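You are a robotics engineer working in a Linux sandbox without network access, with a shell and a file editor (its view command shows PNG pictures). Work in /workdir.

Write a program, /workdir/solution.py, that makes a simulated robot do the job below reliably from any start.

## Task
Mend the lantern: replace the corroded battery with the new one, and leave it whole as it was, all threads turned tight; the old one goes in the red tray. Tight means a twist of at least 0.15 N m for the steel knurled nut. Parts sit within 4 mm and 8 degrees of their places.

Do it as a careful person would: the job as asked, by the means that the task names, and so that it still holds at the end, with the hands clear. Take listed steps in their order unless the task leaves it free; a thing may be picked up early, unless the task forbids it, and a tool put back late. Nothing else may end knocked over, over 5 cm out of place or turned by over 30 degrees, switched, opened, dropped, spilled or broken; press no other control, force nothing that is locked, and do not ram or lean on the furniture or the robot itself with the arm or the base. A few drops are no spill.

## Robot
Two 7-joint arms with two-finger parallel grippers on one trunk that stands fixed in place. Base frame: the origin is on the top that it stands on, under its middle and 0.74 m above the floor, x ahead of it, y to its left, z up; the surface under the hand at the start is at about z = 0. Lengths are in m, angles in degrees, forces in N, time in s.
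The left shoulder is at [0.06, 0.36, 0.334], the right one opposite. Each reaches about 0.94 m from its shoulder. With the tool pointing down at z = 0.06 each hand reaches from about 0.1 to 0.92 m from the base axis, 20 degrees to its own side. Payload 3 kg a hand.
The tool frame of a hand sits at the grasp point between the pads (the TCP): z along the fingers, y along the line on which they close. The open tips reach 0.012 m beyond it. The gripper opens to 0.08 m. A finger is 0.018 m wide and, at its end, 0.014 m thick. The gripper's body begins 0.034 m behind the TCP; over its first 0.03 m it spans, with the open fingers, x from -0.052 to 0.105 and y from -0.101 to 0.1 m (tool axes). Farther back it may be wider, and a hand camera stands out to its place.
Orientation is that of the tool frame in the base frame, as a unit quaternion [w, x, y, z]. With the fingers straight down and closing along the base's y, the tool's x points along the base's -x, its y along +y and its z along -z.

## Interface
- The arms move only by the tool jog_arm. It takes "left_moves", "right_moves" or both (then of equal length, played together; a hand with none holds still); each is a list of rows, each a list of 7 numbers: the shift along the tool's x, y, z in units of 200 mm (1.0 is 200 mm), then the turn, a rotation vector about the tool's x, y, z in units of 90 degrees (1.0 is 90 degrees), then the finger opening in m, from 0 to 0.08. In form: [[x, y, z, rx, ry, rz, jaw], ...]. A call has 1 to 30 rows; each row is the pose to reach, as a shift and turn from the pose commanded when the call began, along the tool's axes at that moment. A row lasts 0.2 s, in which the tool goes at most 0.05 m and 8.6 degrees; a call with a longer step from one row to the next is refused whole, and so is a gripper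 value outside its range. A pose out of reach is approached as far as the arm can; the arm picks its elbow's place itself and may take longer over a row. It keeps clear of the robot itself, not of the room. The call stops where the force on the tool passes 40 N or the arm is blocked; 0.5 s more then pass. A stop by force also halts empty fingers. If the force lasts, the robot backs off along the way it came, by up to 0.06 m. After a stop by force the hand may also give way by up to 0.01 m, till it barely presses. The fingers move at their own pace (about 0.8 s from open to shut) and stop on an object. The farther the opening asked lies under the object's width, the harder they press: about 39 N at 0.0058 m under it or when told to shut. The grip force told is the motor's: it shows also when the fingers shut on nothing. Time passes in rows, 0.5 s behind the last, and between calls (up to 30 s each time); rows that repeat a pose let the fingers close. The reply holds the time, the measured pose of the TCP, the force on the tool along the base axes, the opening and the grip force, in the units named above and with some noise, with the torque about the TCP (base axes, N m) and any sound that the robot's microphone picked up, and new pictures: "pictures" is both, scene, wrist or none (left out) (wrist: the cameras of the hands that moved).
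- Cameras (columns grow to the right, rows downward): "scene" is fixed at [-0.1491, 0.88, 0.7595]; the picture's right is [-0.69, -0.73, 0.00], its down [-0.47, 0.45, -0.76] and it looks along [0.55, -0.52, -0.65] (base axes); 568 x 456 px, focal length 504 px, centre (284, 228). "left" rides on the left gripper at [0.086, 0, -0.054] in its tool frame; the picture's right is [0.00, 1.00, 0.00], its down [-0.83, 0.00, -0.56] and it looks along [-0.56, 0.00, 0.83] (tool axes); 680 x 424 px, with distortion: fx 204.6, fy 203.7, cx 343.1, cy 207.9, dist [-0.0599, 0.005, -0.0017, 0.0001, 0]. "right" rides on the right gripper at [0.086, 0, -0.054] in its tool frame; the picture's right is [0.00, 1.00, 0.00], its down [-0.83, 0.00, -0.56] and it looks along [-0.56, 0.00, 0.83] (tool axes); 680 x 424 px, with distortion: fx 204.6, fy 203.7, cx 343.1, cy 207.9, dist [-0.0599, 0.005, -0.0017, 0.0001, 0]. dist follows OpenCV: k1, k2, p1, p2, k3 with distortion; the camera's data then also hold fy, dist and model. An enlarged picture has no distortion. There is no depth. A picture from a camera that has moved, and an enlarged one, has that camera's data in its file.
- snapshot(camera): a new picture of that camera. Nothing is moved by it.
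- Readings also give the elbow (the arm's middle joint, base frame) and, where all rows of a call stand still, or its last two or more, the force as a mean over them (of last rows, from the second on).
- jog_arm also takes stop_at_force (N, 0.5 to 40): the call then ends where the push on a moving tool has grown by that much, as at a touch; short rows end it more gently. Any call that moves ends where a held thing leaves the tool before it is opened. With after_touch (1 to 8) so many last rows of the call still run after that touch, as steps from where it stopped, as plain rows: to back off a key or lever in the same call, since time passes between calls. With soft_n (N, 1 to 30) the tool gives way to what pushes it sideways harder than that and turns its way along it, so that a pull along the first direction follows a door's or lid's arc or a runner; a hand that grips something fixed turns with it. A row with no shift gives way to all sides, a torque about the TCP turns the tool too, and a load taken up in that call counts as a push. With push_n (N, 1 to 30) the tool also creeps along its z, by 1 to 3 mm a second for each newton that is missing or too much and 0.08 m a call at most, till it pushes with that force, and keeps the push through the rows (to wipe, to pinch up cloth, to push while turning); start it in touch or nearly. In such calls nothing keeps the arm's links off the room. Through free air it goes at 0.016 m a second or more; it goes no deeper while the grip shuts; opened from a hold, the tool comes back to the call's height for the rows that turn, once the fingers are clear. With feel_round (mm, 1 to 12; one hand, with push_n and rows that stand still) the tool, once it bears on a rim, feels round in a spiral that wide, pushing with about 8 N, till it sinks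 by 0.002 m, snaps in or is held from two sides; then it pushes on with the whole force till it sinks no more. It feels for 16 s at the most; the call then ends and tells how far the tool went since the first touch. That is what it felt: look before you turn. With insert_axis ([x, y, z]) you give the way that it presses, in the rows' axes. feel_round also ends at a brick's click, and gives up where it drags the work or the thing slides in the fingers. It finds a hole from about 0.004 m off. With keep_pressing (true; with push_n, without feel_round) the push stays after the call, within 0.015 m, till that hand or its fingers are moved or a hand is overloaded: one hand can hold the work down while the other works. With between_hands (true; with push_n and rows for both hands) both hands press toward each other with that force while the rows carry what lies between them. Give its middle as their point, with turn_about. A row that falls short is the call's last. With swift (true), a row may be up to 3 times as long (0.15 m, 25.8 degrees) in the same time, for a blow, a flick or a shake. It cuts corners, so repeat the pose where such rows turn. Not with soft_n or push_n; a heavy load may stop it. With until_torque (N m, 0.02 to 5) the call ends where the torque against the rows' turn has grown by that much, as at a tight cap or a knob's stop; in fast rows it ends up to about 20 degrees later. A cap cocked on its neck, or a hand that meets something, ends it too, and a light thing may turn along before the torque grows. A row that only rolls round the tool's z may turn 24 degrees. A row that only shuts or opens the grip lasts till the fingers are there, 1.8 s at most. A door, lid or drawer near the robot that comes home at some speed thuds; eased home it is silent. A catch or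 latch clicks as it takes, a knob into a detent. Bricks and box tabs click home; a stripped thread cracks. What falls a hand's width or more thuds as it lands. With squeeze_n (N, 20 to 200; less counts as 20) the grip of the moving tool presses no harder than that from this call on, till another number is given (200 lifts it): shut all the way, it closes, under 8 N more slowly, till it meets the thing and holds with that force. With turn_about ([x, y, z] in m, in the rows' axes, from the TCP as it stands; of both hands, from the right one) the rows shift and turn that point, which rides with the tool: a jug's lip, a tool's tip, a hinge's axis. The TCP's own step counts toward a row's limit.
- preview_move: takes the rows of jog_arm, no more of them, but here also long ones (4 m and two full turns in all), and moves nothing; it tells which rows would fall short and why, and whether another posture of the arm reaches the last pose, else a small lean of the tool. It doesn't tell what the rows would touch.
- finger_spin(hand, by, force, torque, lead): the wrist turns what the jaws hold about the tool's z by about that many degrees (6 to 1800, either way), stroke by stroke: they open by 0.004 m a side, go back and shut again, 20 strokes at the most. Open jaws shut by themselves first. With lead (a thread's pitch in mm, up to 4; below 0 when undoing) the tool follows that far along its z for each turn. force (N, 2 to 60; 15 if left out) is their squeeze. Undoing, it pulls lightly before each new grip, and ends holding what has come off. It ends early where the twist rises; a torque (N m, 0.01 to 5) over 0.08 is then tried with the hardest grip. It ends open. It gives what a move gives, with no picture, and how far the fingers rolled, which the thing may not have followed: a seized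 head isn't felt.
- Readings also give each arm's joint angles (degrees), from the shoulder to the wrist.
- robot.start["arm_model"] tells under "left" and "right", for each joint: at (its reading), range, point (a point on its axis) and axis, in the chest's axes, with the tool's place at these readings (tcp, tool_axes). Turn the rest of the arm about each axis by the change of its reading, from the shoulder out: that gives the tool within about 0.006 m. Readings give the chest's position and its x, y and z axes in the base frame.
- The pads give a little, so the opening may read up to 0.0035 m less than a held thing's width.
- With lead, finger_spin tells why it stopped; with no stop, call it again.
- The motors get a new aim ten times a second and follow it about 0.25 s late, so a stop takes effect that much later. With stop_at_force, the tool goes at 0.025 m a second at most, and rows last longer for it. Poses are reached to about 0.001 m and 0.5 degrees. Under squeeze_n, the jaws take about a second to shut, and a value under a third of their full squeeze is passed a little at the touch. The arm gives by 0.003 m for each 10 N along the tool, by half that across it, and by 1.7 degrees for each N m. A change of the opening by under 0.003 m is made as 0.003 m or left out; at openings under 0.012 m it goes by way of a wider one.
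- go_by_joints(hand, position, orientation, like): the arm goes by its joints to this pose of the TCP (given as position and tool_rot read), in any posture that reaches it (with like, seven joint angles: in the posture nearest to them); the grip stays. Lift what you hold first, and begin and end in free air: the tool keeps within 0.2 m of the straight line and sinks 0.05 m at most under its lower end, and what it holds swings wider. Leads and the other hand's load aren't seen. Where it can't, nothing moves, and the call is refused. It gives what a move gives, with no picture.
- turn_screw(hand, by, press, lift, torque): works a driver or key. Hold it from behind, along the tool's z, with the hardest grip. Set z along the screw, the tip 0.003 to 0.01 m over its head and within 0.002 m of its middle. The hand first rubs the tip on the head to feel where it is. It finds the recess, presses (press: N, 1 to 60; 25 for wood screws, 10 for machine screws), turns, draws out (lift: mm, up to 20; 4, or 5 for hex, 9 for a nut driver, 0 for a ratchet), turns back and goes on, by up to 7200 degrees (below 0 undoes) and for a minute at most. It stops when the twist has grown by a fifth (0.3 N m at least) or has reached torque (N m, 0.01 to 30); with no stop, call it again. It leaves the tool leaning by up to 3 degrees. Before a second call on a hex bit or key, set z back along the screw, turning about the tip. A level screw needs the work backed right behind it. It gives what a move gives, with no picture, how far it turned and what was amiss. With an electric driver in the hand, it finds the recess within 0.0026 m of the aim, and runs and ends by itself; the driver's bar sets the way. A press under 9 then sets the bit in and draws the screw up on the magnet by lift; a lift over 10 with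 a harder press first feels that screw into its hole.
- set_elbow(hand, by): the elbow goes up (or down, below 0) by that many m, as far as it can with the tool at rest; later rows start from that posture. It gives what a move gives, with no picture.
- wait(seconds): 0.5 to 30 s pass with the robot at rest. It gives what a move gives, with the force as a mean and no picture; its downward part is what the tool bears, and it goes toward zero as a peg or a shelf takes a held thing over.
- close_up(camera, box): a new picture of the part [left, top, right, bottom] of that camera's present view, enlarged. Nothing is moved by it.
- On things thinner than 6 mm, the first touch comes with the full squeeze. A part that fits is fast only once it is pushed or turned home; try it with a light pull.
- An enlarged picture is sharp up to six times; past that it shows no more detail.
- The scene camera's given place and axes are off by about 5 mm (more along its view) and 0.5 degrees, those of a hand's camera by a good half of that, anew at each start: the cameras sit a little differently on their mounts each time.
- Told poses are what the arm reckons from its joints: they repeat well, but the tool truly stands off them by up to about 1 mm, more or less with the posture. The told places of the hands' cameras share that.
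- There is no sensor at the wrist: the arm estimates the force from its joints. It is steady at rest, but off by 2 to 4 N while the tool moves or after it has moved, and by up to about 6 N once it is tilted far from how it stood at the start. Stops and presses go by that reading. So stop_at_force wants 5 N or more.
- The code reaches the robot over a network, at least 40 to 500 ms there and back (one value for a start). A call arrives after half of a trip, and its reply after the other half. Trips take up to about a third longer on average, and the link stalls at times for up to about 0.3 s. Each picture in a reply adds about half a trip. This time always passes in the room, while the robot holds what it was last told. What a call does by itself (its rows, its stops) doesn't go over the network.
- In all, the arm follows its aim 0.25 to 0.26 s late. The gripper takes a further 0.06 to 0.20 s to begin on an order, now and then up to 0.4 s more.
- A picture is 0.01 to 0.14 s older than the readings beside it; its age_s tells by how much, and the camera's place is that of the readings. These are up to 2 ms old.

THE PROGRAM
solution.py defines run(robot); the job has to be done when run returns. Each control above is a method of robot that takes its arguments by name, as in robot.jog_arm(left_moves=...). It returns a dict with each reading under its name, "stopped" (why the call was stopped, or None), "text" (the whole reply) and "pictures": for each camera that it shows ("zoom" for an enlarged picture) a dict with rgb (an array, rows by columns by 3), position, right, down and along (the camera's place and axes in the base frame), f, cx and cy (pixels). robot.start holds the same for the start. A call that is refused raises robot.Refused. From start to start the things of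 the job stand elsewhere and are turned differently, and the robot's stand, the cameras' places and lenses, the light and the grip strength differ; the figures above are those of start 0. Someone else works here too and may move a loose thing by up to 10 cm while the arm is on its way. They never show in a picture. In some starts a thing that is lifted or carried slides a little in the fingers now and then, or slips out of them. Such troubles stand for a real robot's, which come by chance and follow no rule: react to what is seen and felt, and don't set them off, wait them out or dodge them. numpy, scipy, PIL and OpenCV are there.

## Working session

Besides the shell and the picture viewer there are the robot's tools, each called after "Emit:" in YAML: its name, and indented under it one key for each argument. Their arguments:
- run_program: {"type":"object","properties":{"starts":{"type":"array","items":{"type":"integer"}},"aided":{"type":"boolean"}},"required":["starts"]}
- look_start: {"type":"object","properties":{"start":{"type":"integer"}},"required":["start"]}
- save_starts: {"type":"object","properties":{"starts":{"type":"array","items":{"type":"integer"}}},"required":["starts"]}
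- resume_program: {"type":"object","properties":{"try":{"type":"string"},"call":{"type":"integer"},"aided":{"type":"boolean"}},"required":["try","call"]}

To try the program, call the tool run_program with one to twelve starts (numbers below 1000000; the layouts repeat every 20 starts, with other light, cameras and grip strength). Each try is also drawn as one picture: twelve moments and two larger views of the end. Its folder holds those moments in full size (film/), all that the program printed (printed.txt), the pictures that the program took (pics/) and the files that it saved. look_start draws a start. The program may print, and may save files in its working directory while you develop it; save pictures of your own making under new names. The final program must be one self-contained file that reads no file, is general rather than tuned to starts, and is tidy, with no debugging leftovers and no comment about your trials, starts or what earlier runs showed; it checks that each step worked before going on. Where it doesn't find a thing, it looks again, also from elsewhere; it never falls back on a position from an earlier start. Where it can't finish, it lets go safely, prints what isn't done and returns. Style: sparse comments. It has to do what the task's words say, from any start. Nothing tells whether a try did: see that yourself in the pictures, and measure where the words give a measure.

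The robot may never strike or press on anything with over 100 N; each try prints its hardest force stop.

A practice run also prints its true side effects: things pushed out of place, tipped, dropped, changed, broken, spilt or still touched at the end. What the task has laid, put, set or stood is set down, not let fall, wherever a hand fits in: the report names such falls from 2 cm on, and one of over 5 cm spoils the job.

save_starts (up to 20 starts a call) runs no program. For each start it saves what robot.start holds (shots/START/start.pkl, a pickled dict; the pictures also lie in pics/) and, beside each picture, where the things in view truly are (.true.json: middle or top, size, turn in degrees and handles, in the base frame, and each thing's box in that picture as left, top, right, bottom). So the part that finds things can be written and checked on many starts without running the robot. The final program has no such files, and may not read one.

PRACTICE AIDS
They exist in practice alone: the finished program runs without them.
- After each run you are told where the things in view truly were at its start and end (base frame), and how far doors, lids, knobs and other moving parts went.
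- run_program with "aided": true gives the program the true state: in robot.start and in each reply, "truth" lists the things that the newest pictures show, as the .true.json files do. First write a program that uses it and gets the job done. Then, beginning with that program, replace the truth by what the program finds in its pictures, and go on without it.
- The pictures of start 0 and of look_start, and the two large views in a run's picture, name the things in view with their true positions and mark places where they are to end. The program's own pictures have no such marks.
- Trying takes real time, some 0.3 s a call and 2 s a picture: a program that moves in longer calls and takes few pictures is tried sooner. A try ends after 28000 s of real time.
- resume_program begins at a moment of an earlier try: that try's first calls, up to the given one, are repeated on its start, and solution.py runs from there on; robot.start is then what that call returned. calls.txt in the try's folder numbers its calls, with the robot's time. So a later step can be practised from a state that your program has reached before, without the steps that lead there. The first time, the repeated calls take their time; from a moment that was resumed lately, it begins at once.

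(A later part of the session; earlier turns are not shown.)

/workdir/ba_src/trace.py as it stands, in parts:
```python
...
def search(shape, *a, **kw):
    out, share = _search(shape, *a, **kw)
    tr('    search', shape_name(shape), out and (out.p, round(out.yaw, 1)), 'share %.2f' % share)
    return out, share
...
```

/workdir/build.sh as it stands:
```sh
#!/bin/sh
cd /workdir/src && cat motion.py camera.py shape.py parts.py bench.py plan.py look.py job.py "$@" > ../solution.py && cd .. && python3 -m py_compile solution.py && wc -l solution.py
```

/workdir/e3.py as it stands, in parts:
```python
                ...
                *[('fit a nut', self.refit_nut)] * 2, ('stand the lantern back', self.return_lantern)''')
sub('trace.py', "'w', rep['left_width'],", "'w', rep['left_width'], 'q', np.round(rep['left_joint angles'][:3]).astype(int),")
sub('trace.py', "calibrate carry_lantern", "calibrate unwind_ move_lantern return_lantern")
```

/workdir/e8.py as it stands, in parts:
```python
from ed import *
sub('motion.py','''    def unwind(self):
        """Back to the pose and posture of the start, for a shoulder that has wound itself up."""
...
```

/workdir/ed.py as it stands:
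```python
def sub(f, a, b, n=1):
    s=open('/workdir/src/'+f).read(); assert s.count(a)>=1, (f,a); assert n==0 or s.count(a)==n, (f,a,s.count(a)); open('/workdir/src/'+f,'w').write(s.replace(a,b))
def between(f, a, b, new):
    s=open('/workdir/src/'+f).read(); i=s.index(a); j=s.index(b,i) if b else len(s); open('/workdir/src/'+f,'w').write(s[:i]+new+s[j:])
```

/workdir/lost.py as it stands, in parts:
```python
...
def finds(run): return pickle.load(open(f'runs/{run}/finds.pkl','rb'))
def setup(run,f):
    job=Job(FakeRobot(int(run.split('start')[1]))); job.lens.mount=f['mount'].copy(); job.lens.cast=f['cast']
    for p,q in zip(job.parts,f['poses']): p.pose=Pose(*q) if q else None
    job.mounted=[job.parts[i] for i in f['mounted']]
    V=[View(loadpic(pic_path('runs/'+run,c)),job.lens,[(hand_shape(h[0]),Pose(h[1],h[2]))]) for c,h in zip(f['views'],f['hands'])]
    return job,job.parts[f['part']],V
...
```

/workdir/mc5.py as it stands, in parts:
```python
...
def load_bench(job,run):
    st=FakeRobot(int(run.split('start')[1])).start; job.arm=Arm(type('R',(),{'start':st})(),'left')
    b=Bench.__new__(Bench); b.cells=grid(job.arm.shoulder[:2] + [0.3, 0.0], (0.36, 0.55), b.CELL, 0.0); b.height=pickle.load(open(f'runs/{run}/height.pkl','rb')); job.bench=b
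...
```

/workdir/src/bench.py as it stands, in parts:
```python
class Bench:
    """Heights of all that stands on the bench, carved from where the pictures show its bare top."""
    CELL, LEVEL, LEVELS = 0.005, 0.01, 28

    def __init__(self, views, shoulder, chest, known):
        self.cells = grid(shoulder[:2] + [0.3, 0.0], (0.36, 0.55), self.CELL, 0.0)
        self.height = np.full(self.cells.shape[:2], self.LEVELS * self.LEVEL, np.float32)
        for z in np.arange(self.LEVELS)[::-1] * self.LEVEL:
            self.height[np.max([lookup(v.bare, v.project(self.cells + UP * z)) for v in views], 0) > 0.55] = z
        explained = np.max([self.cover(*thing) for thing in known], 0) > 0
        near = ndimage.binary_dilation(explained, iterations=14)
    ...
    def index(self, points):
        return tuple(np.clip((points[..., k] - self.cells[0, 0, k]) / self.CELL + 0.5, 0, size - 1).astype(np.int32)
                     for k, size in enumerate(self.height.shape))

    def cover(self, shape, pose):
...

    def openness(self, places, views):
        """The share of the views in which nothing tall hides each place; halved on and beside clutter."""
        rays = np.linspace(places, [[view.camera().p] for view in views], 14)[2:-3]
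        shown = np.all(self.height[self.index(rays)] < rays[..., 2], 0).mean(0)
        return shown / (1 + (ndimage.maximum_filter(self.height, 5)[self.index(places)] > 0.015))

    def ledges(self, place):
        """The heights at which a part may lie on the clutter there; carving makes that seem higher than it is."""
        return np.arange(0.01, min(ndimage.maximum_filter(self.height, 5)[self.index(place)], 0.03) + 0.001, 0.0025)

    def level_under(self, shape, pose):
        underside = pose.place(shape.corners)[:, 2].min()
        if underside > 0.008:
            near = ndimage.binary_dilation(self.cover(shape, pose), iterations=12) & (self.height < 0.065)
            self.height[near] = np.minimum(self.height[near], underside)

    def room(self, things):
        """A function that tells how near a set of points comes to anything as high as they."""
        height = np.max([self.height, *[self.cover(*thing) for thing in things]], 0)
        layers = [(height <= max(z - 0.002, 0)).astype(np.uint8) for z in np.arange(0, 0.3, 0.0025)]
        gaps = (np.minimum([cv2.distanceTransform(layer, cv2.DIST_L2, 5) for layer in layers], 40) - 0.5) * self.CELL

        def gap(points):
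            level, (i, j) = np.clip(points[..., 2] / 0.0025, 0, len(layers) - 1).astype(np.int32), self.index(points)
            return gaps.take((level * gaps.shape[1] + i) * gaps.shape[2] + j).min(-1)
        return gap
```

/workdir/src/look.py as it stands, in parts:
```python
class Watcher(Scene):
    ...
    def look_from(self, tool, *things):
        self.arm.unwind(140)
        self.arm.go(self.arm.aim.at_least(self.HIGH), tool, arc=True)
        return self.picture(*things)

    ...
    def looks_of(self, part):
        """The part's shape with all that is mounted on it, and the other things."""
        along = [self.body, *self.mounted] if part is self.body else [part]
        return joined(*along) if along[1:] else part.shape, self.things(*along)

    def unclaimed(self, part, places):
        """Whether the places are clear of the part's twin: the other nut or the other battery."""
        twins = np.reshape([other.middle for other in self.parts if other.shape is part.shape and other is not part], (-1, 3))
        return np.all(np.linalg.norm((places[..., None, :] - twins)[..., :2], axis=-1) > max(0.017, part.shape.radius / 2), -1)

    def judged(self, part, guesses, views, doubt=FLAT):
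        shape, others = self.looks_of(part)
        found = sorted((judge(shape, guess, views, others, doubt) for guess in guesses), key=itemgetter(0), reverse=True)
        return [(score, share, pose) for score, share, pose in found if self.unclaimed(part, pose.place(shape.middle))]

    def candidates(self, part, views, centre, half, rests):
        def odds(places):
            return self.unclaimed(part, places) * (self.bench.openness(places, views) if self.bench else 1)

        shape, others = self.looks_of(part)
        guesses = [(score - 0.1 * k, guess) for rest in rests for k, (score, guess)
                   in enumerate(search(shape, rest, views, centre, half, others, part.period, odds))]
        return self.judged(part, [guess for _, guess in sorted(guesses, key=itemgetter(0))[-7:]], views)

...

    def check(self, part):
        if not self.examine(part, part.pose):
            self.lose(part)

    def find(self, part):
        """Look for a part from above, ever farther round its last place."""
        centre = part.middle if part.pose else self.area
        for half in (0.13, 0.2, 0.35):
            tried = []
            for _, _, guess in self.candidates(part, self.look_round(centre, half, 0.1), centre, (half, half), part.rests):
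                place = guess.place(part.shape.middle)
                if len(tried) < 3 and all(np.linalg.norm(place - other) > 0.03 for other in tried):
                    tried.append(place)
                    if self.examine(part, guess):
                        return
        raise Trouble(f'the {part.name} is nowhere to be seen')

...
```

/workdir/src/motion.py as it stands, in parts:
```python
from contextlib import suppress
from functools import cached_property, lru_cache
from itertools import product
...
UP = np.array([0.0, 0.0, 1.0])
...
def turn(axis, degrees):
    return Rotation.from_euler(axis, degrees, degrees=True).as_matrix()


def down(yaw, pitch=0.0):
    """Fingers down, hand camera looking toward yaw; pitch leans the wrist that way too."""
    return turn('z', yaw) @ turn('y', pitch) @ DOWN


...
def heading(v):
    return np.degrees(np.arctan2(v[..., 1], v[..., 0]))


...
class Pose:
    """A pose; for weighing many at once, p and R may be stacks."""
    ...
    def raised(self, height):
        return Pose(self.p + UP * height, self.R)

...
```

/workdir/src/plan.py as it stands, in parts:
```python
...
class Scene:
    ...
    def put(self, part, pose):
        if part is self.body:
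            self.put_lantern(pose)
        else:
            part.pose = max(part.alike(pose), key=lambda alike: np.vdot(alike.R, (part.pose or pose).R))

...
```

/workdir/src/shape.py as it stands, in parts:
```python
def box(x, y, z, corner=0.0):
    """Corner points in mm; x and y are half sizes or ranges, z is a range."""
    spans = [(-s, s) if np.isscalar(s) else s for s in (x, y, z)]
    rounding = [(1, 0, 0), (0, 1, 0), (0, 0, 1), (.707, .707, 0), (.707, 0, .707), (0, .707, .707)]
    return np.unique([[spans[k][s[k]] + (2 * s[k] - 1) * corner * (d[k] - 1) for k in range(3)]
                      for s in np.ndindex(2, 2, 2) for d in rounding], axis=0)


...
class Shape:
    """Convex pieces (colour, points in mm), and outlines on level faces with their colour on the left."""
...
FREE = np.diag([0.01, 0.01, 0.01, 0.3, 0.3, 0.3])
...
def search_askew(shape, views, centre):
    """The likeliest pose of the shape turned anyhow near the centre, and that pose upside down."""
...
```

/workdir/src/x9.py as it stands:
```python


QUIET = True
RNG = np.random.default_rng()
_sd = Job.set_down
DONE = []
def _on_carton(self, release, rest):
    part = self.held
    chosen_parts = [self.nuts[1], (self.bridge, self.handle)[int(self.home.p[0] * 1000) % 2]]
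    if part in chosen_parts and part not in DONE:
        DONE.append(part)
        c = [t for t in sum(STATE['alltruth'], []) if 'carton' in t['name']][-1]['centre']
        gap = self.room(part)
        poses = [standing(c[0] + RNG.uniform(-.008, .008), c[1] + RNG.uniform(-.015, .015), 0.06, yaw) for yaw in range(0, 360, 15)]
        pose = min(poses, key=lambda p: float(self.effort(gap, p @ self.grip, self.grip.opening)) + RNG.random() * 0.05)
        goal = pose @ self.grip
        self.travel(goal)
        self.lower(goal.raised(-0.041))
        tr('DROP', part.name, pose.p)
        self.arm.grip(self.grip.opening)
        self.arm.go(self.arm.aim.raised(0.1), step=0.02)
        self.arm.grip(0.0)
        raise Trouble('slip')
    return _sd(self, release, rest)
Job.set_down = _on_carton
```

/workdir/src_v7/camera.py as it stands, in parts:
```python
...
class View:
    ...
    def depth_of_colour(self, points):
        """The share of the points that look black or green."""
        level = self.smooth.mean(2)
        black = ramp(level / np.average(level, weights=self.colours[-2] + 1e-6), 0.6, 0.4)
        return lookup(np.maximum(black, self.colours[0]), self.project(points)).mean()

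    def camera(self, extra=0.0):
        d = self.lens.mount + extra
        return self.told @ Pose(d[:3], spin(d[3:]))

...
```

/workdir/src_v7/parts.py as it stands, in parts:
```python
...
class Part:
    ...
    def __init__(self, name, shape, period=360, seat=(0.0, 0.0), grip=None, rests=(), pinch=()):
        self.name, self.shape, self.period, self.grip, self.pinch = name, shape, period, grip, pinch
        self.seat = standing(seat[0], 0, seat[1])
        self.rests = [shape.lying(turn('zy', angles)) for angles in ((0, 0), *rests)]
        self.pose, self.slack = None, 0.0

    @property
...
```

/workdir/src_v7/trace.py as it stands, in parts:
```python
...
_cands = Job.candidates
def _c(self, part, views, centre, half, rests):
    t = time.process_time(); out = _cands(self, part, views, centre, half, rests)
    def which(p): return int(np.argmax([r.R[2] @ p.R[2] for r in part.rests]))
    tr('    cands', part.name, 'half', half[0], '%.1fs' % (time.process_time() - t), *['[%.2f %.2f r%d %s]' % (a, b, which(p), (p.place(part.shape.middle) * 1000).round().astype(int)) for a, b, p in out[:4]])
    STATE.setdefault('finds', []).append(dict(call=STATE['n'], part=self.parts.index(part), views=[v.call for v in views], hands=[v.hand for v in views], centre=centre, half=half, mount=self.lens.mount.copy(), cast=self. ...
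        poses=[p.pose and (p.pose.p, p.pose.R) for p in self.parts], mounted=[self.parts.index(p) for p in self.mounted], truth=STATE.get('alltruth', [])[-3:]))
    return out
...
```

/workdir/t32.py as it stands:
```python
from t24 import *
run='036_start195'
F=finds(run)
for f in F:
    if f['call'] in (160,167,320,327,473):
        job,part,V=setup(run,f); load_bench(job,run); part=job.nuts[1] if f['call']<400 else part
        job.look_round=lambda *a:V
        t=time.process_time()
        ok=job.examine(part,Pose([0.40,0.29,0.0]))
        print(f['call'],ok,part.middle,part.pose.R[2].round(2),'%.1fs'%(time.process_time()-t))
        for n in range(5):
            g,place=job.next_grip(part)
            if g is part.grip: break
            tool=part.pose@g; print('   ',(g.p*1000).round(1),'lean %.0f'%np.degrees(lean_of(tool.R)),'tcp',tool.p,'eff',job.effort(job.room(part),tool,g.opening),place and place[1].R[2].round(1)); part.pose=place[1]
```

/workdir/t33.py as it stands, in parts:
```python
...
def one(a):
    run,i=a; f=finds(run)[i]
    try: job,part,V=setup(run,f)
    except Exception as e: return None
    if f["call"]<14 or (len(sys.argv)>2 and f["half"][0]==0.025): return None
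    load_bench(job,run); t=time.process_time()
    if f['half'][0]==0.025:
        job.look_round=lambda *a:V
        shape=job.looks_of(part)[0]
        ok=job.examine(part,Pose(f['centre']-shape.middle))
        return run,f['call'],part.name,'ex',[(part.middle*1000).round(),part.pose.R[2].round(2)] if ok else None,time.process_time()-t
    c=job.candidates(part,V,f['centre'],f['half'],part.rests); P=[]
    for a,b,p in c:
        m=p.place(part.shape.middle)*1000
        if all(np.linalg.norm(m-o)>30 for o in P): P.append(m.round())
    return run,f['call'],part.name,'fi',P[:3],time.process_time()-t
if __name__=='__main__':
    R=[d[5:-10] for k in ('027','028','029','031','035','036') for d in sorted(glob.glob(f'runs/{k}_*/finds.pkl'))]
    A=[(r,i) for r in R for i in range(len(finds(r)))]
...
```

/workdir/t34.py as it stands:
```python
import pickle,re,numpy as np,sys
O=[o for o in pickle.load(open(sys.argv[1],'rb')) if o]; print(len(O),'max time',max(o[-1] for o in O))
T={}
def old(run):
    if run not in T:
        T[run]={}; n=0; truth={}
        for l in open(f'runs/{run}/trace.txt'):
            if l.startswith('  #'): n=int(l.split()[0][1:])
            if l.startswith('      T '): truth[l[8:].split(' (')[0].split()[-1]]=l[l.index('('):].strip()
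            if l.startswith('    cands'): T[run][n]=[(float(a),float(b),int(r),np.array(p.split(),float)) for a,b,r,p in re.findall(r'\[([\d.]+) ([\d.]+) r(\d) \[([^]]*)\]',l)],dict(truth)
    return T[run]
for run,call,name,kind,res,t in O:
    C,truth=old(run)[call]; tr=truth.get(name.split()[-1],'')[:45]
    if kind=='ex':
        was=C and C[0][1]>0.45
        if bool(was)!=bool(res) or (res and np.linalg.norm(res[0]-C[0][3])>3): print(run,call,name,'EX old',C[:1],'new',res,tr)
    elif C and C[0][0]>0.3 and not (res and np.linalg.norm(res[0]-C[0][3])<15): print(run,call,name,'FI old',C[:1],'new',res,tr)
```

View /workdir/v/a.png

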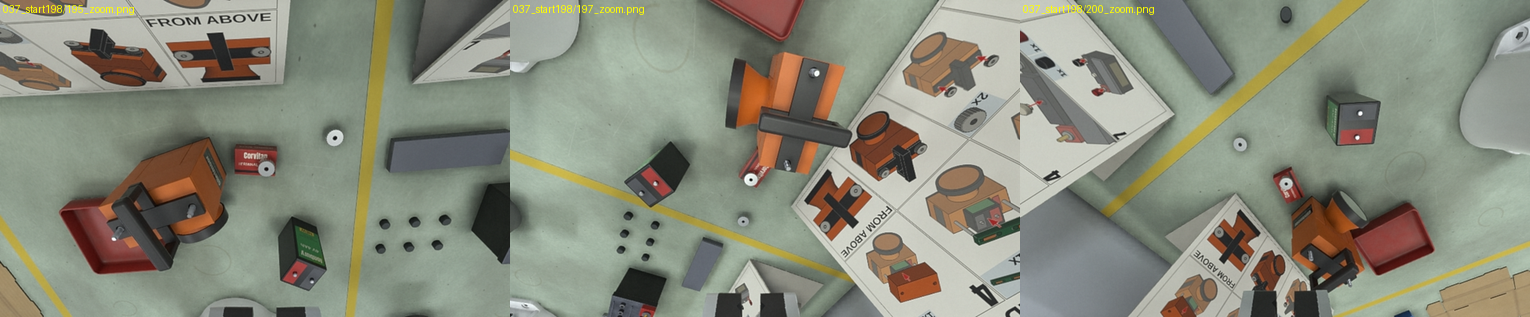

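```bash
cd /workdir && cat > e9.py <<'E'
from ed import *
between('bench.py','    def openness(','    def level_under(','''    def odds(self, places, ledge, views):
        """How likely a part shows at each place, lying ledge above the top: that takes low clutter under it."""
        rays = np.linspace(places, [[view.camera().p] for view in views], 16)[3:-3]
        shown = np.all(self.height[self.index(rays)] < rays[..., 2], 0).mean(0)
        clutter = ndimage.maximum_filter(self.height, 9 if ledge else 5)[self.index(places)]
        borne = (ledge <= clutter) & ((clutter < self.LOW) | (ledge == 0))
        return shown * borne / (1 + (np.maximum(clutter, places[:, 2]) > 0.015))

''')
sub('bench.py','CELL, LEVEL, LEVELS = 0.005, 0.01, 28','CELL, LEVEL, LEVELS, LOW = 0.005, 0.01, 28, 0.075')
sub('bench.py','self.height < 0.065','self.height < self.LOW')
between('look.py','    def candidates(','    def check(','''    def candidates(self, part, views, centre, half, rests, ledges=()):
        def odds(ledge, places):
            return self.unclaimed(part, places) * (self.bench.odds(places, ledge, views) if self.bench else ledge == 0)

        shape, others = self.looks_of(part)
        guesses = [(score - 0.1 * k, guess) for rest, ledge in product(rests, (0, *ledges)) for k, (score, guess)
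                   in enumerate(search(shape, rest.raised(ledge), views, centre, half, others, part.period, partial(odds, ledge)))]
        return self.judged(part, [guess for _, guess in sorted(guesses, key=itemgetter(0))[-12:]], views)

    def look_round(self, centre, half, height):
        """Views from three sides on a patch of the bench."""
        views, thing = [], (Shape([('casing', box(half * 1000, half * 1000, (0, height * 1000)))]), Pose(centre * [1, 1, 0]))
        for yaw in np.clip(heading(centre - self.foot), -60, 100) + np.array([-170, -50, 70]):
            away = centre - self.foot - turn('z', yaw)[:, 0] * 0.07
            way = turn('z', np.clip(heading(away), -60, 100))[:, 0]
            distance = np.clip(np.hypot(*away[:2]), 0.3, 0.48 / max(way[0], 0.8))
            views.append(self.look_from(Pose(self.foot + way * distance + UP * self.HIGH, down(yaw)), thing))
        return views

    def examine(self, part, guess):
        """Whether close views show the part near the guess, at rest, on clutter or leaning; if so, note how it lies."""
        shape, nothing = self.looks_of(part)[0], [(0, 0, guess)]
        place = guess.place(shape.middle)
        views = self.look_round(place, 0.9 * shape.radius, place[2] + shape.radius)
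        score, share, pose = (self.candidates(part, views, place, (0.025, 0.025), part.rests, part.ledges) or nothing)[0]
        if share < 0.55 and part.grip:
            askew = (self.judged(part, search_askew(shape, views, place), views, FREE) or nothing)[0]
            if askew[0] > max(0.3, 1.3 * score):
                score, share, pose = askew
        if share < 0.45 or score < 0.2:
            return False
        if part is self.old and np.mean([view.depth_of_colour(pose.place(shape.cloud)) for view in views]) > 0.45:
            return False
        if self.bench:
            self.bench.level_under(shape, pose)
        self.put(part, pose)
        return True

''')
sub('look.py','''            tried = []
            for _, _, guess in self.candidates(part, self.look_round(centre, half, 0.1), centre, (half, half), part.rests):
''','''            views, tried = self.look_round(centre, half, 0.1), []
            for _, _, guess in self.candidates(part, views, centre, (half, half), part.rests, part.ledges[3:4]):
''')
sub('parts.py','''        self.pose, self.slack = None, 0.0
''','''        self.ledges = np.linspace(0.01, 0.03, 9) if grip else ()
        self.pose, self.slack = None, 0.0
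''')
sub('motion.py','cached_property, lru_cache','cached_property, lru_cache, partial')
sub('trace.py','def _c(self, part, views, centre, half, rests):','def _c(self, part, views, centre, half, rests, *a):')
sub('trace.py','_cands(self, part, views, centre, half, rests)','_cands(self, part, views, centre, half, rests, *a)')
E
python3 e9.py; sed -i "s/f\['half'\],part.rests); P=/f['half'],part.rests,part.ledges[3:4]); P=/; s/'035','036')/'035','036','037')/" t33.py
cat > t35.py <<'E'
from t24 import *
for run,calls in (('029_start155',(210,)),('037_start198',(163,183,203)),('036_start195',(160,473)),('037_start195',range(150,250)),('037_start201',range(150,250)),('037_start204',range(226,350))):
  for f in [f for f in finds(run) if any(abs(f['call']-c)<3 for c in calls) and f['half'][0]>0.1]:
    job,part,V=setup(run,f); load_bench(job,run); t=time.process_time()
    print(run,f['call'],part.name,f['half'][0],*['[%.2f %.2f %s]'%(a,b,(p.place(part.shape.middle)*1000).round()) for a,b,p in job.candidates(part,V,f['centre'],f['half'],part.rests,part.ledges[3:4])[:4]],'%.1fs'%(time.process_time()-t))
E
python3 t35.py
```

```text
029_start155 210 nut 0.35 [0.42 0.67 [232.  76.   7.]] [0.19 0.50 [240.  91.  24.]] [0.17 0.47 [241.  94.  24.]] [0.14 0.45 [ 67. 274.  11.]] 10.8s
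037_start198 185 nut 0.2 [0.62 0.89 [404. 270.  24.]] [0.37 0.54 [403. 271.  24.]] [0.33 0.58 [401. 270.  28.]] [0.31 0.56 [405. 273.  28.]] 6.8s
037_start198 204 nut 0.35 [0.51 0.80 [404. 271.  24.]] [0.40 0.69 [405. 271.  28.]] [0.36 0.62 [404. 268.  24.]] [0.31 0.57 [405. 270.  28.]] 11.8s
036_start195 160 nut 0.13 [0.62 0.81 [396. 284.  24.]] [0.59 0.73 [396. 284.  24.]] [0.36 0.69 [397. 284.  11.]] [0.34 0.56 [396. 283.  28.]] 5.6s
036_start195 473 nut 0.13 [0.64 0.77 [396. 285.  24.]] [0.61 0.78 [396. 284.  24.]] [0.41 0.64 [397. 283.  28.]] [0.38 0.58 [395. 283.  28.]] 1.7s
037_start195 165 nut 0.13 [0.58 0.75 [400. 274.  24.]] [0.34 0.52 [397. 274.  28.]] [0.34 0.53 [401. 271.  28.]] [0.30 0.46 [397. 274.  28.]] 4.0s
037_start195 243 contact bridge 0.13 [0.73 0.91 [410. 278.  23.]] [0.52 0.87 [410. 278.  24.]] [0.18 0.47 [427. 262.   6.]] [0.17 0.41 [410. 279.  28.]] 5.1s
037_start201 166 nut 0.13 [0.56 0.84 [366. 811.  24.]] [0.35 0.57 [379. 839.  11.]] [0.33 0.66 [374. 812.   7.]] [0.28 0.46 [364. 813.  28.]] 3.2s
037_start201 186 nut 0.2 [0.51 0.81 [366. 811.  24.]] [0.33 0.61 [376. 840.  11.]] [0.32 0.57 [365. 811.  24.]] [0.32 0.60 [364. 814.  28.]] 6.0s
037_start201 239 handle 0.13 [0.55 0.74 [373. 808.  39.]] [0.29 0.46 [381. 808.  22.]] [0.25 0.45 [369. 816.  22.]] [0.21 0.37 [362. 816.  39.]] 2.4s
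037_start204 238 nut 0.13 [0.26 0.58 [474. 254.   7.]] [0.23 0.56 [474. 254.  11.]] [0.23 0.56 [475. 254.   7.]] [0.23 0.57 [473. 240.   7.]] 5.4s
037_start204 281 new battery 0.13 [0.52 0.81 [330. 251.  52.]] [0.21 0.56 [330. 251.  52.]] [0.14 0.32 [335. 248.  52.]] [0.12 0.27 [338. 251.  52.]] 2.0s
037_start204 339 contact bridge 0.13 [0.24 0.57 [446. 262.  24.]] [0.22 0.51 [468. 263.   6.]] [0.22 0.52 [468. 263.   6.]] [0.16 0.39 [480. 261.  10.]] 4.0s
```

```bash
cd /workdir && cat > e9.py <<'E'
from ed import *
sub('parts.py','''        self.ledges = np.linspace(0.01, 0.03, 9) if grip else ()
''','')
sub('look.py','if self.bench else ledge == 0)','if self.bench else 1)')
sub('look.py','''        guesses = [(score - 0.1 * k, guess) for rest, ledge in product(rests, (0, *ledges)) for k, (score, guess)''','''        ledges = (0, *ledges) if self.bench and part.grip else (0,)
        guesses = [(score - 0.1 * k, guess) for rest, ledge in product(rests, ledges) for k, (score, guess)''')
sub('look.py','part.ledges[3:4]','[0.018]')
sub('look.py','''        score, share, pose = (self.candidates(part, views, place, (0.025, 0.025), part.rests, part.ledges) or nothing)[0]
''','''        found = self.candidates(part, views, place, (0.025, 0.025), part.rests, np.linspace(0.01, 0.03, 9))
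        score, share, pose = (found or nothing)[0]
''')
between('bench.py','    def level_under(','    def room(','''    def level_under(self, shape, pose):
        """Carving makes clutter seem higher than it is; a part that lies on it shows its true height."""
        underside, low = pose.place(shape.corners)[:, 2].min(), (0 < self.height) & (self.height < self.LOW)
        if underside > 0.008:
            under = ndimage.binary_dilation(self.cover(shape, pose) * low, iterations=12, mask=low)
            self.height[under] = np.minimum(self.height[under], underside)

''')
E
python3 e9.py; sed -i 's/part.ledges\[3:4\]/[0.018]/' t33.py t35.py; python3 t32.py | head -5; ./build.sh trace.py x9.py; (python3 t33.py new.pkl > a.out 2>&1 &) ; sleep 500
```

```text
160 True [0.3959 0.284  0.022 ] [0. 0. 1.] 2.6s
    [ 0.  0. 16.] lean 0 tcp [0.3959 0.284  0.031 ] eff 0.5062499642372131 [0. 0. 1.]
167 True [0.396  0.2848 0.027 ] [-0.  0. -1.] 3.4s
    [-2.7  0.  -3.5] lean 20 tcp [0.3956 0.2821 0.0375] eff 0.05625000223517418 [-1.  0.  0.]
    [ 7.5  0.  10.2] lean 20 tcp [0.3324 0.1822 0.0181] eff 0.5062499642372131 [0. 0. 1.]
1771 solution.py
Still running in the background as job /tmp/bash_jobs.1000/96b0f69c762e (pid 6628).
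```

```bash
cd /workdir && sleep 560; cat a.out
```

```text
(no output)
```

```bash
cd /workdir && for i in $(seq 55); do [ -s a.out ] && break; sleep 10; done; cat a.out; python3 t34.py new.pkl | sed 's/array//g; s/  */ /g' | grep -v "^037_start198 [2-6]\|^035\|^029_start15[38].*hood"
```

```text
793
548 max time 13.77579076699999
029_start155 427 corroded battery EX old [(0.46, 0.81, 0, ([164., 264., 52.]))] new None (0.244, 0.272, 0.024, -157.0, 90)
036_start195 160 nut FI old [(0.68, 0.81, 0, ([350., 231., 7.]))] new [([396., 284., 25.]), ([493., 84., 7.]), ([386., 93., 7.])] 
036_start195 167 nut EX old [(0.54, 0.62, 0, ([351., 231., 7.]))] new None 
036_start195 473 nut FI old [(0.73, 0.94, 0, ([401., 369., 138.]))] new [([396., 285., 25.]), ([386., 96., 7.])] 
036_start195 479 nut EX old [(0.37, 0.61, 0, ([400., 369., 132.]))] new None 
037_start195 250 contact bridge EX old [(0.21, 0.46, 3, ([435., 263., 21.]))] new [([410., 278., 24.]), ([0., 0., 1.])] (0.41, 0.279, 0.025, -30.0, 0)
037_start201 166 nut FI old [(0.35, 0.57, 1, ([379., 839., 11.]))] new [([366., 811., 25.]), ([379., 839., 11.]), ([486., 778., 7.])] (0.366, 0.812, 0.027, 4.0, 0)
037_start201 173 nut EX old [(0.19, 0.44, 1, ([376., 815., 26.]))] new [([366., 812., 30.]), ([0., 0., 1.])] (0.366, 0.812, 0.027, 4.0, 0)
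037_start201 186 nut FI old [(0.35, 0.7, 1, ([376., 812., 11.]))] new [([366., 811., 25.]), ([376., 840., 11.]), ([477., 977., 25.])] (0.366, 0.812, 0.027, 4.0, 0)
037_start201 193 nut EX old [(0.18, 0.42, 0, ([372., 813., 17.]))] new [([366., 812., 27.]), ([0., 0., 1.])] (0.366, 0.812, 0.027, 4.0, 0)
037_start204 245 nut EX old [(0.19, 0.46, 0, ([474., 255., 7.]))] new [([469., 248., 26.]), ([-0.02, -0.01, 1. ])] (0.471, 0.248, 0.026, -139.0, 0)
037_start204 346 contact bridge EX old [(0.19, 0.43, 3, ([479., 268., 6.]))] new [([455., 262., 24.]), ([ 0., 0., -1.])] (0.478, 0.261, 0.025, 0.0, 0)
```

Emit:
run_program:
  starts: [198,204,218]
  aided: true

```text
start 198: the program ran to its end; ended at 1190 s after 598 calls; force stops 0; side effects: none; picture: runs/041_start198/film.png
truly, at the start (base frame, m): orange lantern middle [0.246, 0.354, 0.074], turned -71.0 degrees; new battery middle [0.276, 0.231, 0.053], turned -122.0 degrees; lantern hood middle [0.268, 0.362, 0.101], turned -71.0 degrees; lantern handle middle [0.268, 0.362, 0.147], turned -71.0 degrees; steel knurled nut middle [0.254, 0.402, 0.138], turned -71.0 degrees; steel knurled nut middle [0.282, 0.321, 0.138], turned -71.0 degrees; scrap tray top [0.302, 0.508, 0.004], turned -89.0 degrees; leaflet middle [0.604, 0.448, 0.133], turned -92.0 degrees; red tray middle [0.302, 0.508, 0.015], turned -89.0 degrees; leaflet middle [0.582, -0.12, 0.133], turned -90.0 degrees; long valve cover middle [0.398, 0.03, 0.007], turned -90.0 degrees; rubber valve cap middle [0.283, 0.094, 0.006], turned -90.0 degrees; red bolt carton middle [0.408, 0.284, 0.01], turned -98.0 degrees; rubber valve cap middle [0.283, 0.048, 0.006], turned -90.0 degrees; rubber valve cap middle [0.283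, 0.002, 0.006], turned -90.0 degrees
truly, at the end (base frame, m): orange lantern middle [0.247, 0.356, 0.074], turned -71.0 degrees; new battery middle [0.27, 0.364, 0.058], turned -71.0 degrees; lantern hood middle [0.268, 0.364, 0.101], turned -71.0 degrees; lantern handle middle [0.269, 0.363, 0.147], turned -71.0 degrees; steel knurled nut middle [0.255, 0.404, 0.138], turned 111.0 degrees; steel knurled nut middle [0.283, 0.322, 0.138], turned 74.0 degrees; corroded battery middle [0.325, 0.558, 0.057], turned -64.0 degrees; scrap tray top [0.305, 0.546, 0.004], turned -78.0 degrees; red bolt carton middle [0.408, 0.284, 0.01], turned -98.0 degrees; red tray middle [0.305, 0.546, 0.015], turned -78.0 degrees; plate pack middle [0.371, -0.416, 0.06], turned -90.0 degrees; plate pack middle [0.371, -0.478, 0.06], turned -90.0 degrees; plate pack middle [0.265, -0.416, 0.06], turned -90.0 degrees; plate pack middle [0.265, -0.478, 0.06], turned -90.0 degrees; leaflet middle [0.604, 0.448, 0.133], turned -92.0 degrees; drying board middle [0.318, -0.478, 0.01], turned -90.0 degrees
truly, parts that move: flat brown box inner wall turns from 90 (shut) to 0 (open) degrees: 0 at the start, 0 to 0 on the way, 0 at the end; flat brown box right front ear turns from 90 (shut) to 0 (open) degrees: -0 at the start, -0 to -0 on the way, -0 at the end; flat brown box wall top turns from 90 (shut) to 0 (open) degrees: -0 at the start, -0 to -0 on the way, -0 at the end; flat brown box front wall turns from 90 (shut) to 0 (open) degrees: -0 at the start, -0 to -0 on the way, -0 at the end
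t=1190 calls=598

start 204: the program ran to its end; ended at 1088 s after 505 calls; force stops 1, the hardest at 40 N; side effects: none; picture: runs/041_start204/film.png
truly, at the start (base frame, m): orange lantern middle [0.288, 0.418, 0.074], turned -99.0 degrees; new battery middle [0.325, 0.298, 0.053], turned -60.0 degrees; lantern hood middle [0.311, 0.415, 0.101], turned -99.0 degrees; lantern handle middle [0.311, 0.415, 0.147], turned -99.0 degrees; steel knurled nut middle [0.317, 0.457, 0.138], turned -99.0 degrees; steel knurled nut middle [0.305, 0.372, 0.138], turned -99.0 degrees; scrap tray top [0.338, 0.589, 0.004], turned -122.0 degrees; leaflet middle [0.582, -0.12, 0.133], turned -90.0 degrees; long valve cover middle [0.398, 0.03, 0.007], turned -90.0 degrees; red tray middle [0.338, 0.589, 0.015], turned -122.0 degrees; leaflet middle [0.613, 0.321, 0.133], turned -89.0 degrees; refilled battery middle [0.298, -0.12, 0.058], turned -90.0 degrees; rubber valve cap middle [0.283, 0.002, 0.006], turned -90.0 degrees; rubber valve cap middle [0.283, 0.048, 0.006], turned -90.0 degrees; rubber valve cap middle [0.283, 0.094, 0.006], turned -90.0 degrees; red bolt carton middle [0.408, 0.284, 0.01], turned -98.0 degrees
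truly, at the end (base frame, m): orange lantern middle [0.289, 0.419, 0.074], turned -99.0 degrees; new battery middle [0.312, 0.415, 0.058], turned -99.0 degrees; lantern hood middle [0.312, 0.415, 0.101], turned -99.0 degrees; lantern handle middle [0.312, 0.415, 0.147], turned -98.0 degrees; steel knurled nut middle [0.319, 0.458, 0.138], turned 98.0 degrees; steel knurled nut middle [0.306, 0.373, 0.138], turned 43.0 degrees; corroded battery middle [0.338, 0.588, 0.057], turned -90.0 degrees; red bolt carton middle [0.408, 0.284, 0.01], turned -98.0 degrees; red tray middle [0.338, 0.589, 0.015], turned -122.0 degrees; plate pack middle [0.371, -0.416, 0.06], turned -90.0 degrees; leaflet middle [0.613, 0.321, 0.133], turned -89.0 degrees; plate pack middle [0.371, -0.478, 0.06], turned -90.0 degrees; plate pack middle [0.265, -0.416, 0.06], turned -90.0 degrees; plate pack middle [0.265, -0.478, 0.06], turned -90.0 degrees; drying board middle [0.318, -0.478, 0.01], turned -90.0 degrees
truly, parts that move: flat brown box right front ear turns from 90 (shut) to 0 (open) degrees: -0 at the start, -0 to -0 on the way, -0 at the end; flat brown box inner wall turns from 90 (shut) to 0 (open) degrees: 0 at the start, 0 to 0 on the way, 0 at the end; flat brown box wall top turns from 90 (shut) to 0 (open) degrees: -0 at the start, -0 to -0 on the way, -0 at the end; flat brown box front wall turns from 90 (shut) to 0 (open) degrees: -0 at the start, -0 to -0 on the way, -0 at the end; flat brown box right side turns from 90 (shut) to 0 (open) degrees: -0 at the start, -0 to -0 on the way, -0 at the end; flat brown box left front ear turns from 90 (shut) to 0 (open) degrees: -0 at the start, -0 to -0 on the way, -0 at the end
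t=1088 calls=505

start 218: the program ran to its end; ended at 1144 s after 533 calls; force stops 0; side effects: none; picture: runs/041_start218/film.png
truly, at the start (base frame, m): orange lantern middle [0.246, 0.354, 0.074], turned -71.0 degrees; new battery middle [0.276, 0.231, 0.053], turned -122.0 degrees; lantern hood middle [0.268, 0.362, 0.101], turned -71.0 degrees; lantern handle middle [0.268, 0.362, 0.147], turned -71.0 degrees; steel knurled nut middle [0.254, 0.402, 0.138], turned -71.0 degrees; steel knurled nut middle [0.282, 0.321, 0.138], turned -71.0 degrees; scrap tray top [0.302, 0.508, 0.004], turned -89.0 degrees; leaflet middle [0.582, -0.12, 0.133], turned -90.0 degrees; leaflet middle [0.604, 0.448, 0.133], turned -92.0 degrees; long valve cover middle [0.398, 0.03, 0.007], turned -90.0 degrees; red bolt carton middle [0.408, 0.284, 0.01], turned -98.0 degrees; red tray middle [0.302, 0.508, 0.015], turned -89.0 degrees; rubber valve cap middle [0.283, 0.094, 0.006], turned -90.0 degrees; rubber valve cap middle [0.283, 0.048, 0.006], turned -90.0 degrees
truly, at the end (base frame, m): orange lantern middle [0.248, 0.354, 0.074], turned -71.0 degrees; new battery middle [0.27, 0.362, 0.058], turned -71.0 degrees; lantern hood middle [0.27, 0.362, 0.101], turned -71.0 degrees; lantern handle middle [0.269, 0.362, 0.147], turned -71.0 degrees; steel knurled nut middle [0.256, 0.402, 0.138], turned 126.0 degrees; steel knurled nut middle [0.284, 0.321, 0.138], turned 136.0 degrees; corroded battery middle [0.309, 0.525, 0.057], turned -102.0 degrees; scrap tray top [0.286, 0.522, 0.004], turned -101.0 degrees; red bolt carton middle [0.408, 0.284, 0.01], turned -98.0 degrees; red tray middle [0.286, 0.522, 0.015], turned -101.0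 degrees; plate pack middle [0.371, -0.416, 0.06], turned -90.0 degrees; plate pack middle [0.371, -0.478, 0.06], turned -90.0 degrees; plate pack middle [0.265, -0.416, 0.06], turned -90.0 degrees; plate pack middle [0.265, -0.478, 0.06], turned -90.0 degrees; leaflet middle [0.604, 0.448, 0.133], turned -92.0 degrees; drying board middle [0.318, -0.478, 0.01], turned -90.0 degrees
truly, parts that move: flat brown box inner wall turns from 90 (shut) to 0 (open) degrees: 0 at the start, 0 to 0 on the way, 0 at the end; flat brown box right front ear turns from 90 (shut) to 0 (open) degrees: -0 at the start, -0 to -0 on the way, -0 at the end; flat brown box wall top turns from 90 (shut) to 0 (open) degrees: -0 at the start, -0 to -0 on the way, -0 at the end; flat brown box left front ear turns from 90 (shut) to 0 (open) degrees: -0 at the start, -0 to -0 on the way, -0 at the end; flat brown box front wall turns from 90 (shut) to 0 (open) degrees: -0 at the start, -0 to -0 on the way, -0 at the end
t=1144 calls=533
```

```bash
cd /workdir && ls && wc -l src/*.py && cat build.sh && grep -n "T red tray" runs/041_start198/trace.txt | head -20
```

```text
B10.pkl
B13.pkl
R5.pkl
R5b.pkl
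R7.pkl
S.pkl
S5.pkl
W5.pkl
__pycache__
a.out
b.out
ba.out
ba.py
ba_src
build.sh
dev.py
e1.py
e2.py
e3.py
e4.py
e5.py
e6.py
e7.py
e8.py
e9.py
ed.py
geo.py
ik.py
kin.py
lost.py
mc.py
mc10.py
mc11.py
mc12.py
mc13.py
mc2.py
mc3.py
mc4.py
mc5.py
mc6.py
mc7.py
mc8.py
mc9.py
mont.py
new.pkl
new2.pkl
pics
pv.py
reach.py
runs
shots
solution.py
src
src_v0
src_v1
src_v2
src_v3
src_v4
src_v5
src_v6
src_v7
start0
story.sh
t1.py
t10.py
t11.py
t12.py
t13.py
t14.py
t15.py
t16.py
t17.py
t18.py
t19.py
t2.py
t20.py
t21.py
t22.py
t23.py
t24.py
t25.py
t26.py
t27.py
t28.py
t29.py
t3.out
t3.py
t30.py
t31.py
t32.py
t33.py
t34.py
t35.py
t4.py
t5.py
t6.py
t7.py
t8.py
t9.py
tab.py
tb.sh
tn.sh
tq.py
tq2.py
tq3.py
tum.py
tv.sh
v
    72 src/base0.py
    57 src/bench.py
   101 src/camera.py
    15 src/dev.py
   436 src/job.py
   169 src/look.py
   209 src/motion.py
   184 src/parts.py
   204 src/plan.py
   282 src/shape.py
   104 src/trace.py
    41 src/x1.py
    19 src/x10.py
    21 src/x11.py
    34 src/x2.py
    28 src/x3.py
    38 src/x4.py
    20 src/x5.py
    19 src/x6.py
     5 src/x7.py
    17 src/x8.py
    25 src/x9.py
  2100 total
#!/bin/sh
cd /workdir/src && cat motion.py camera.py shape.py parts.py bench.py plan.py look.py job.py "$@" > ../solution.py && cd .. && python3 -m py_compile solution.py && wc -l solution.py
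10:      T red tray (0.302, 0.508, 0.015, -89.0, 0)
1036:      T red tray (0.302, 0.509, 0.015, -89.0, 0)
1046:      T red tray (0.302, 0.511, 0.015, -89.0, 0)
1056:      T red tray (0.302, 0.515, 0.015, -88.0, 0)
1066:      T red tray (0.302, 0.519, 0.015, -87.0, 0)
1075:      T red tray (0.302, 0.52, 0.015, -87.0, 0)
1106:      T red tray (0.303, 0.52, 0.015, -87.0, 0)
1116:      T red tray (0.303, 0.525, 0.015, -85.0, 0)
1134:      T red tray (0.303, 0.529, 0.015, -85.0, 0)
1155:      T red tray (0.303, 0.529, 0.015, -84.0, 0)
1172:      T red tray (0.303, 0.53, 0.015, -84.0, 0)
1182:      T red tray (0.303, 0.532, 0.015, -83.0, 0)
1188:      T red tray (0.303, 0.533, 0.015, -83.0, 0)
1198:      T red tray (0.303, 0.535, 0.015, -83.0, 0)
1236:      T red tray (0.304, 0.536, 0.015, -82.0, 0)
1246:      T red tray (0.304, 0.539, 0.015, -81.0, 0)
1263:      T red tray (0.305, 0.546, 0.015, -78.0, 0)
```

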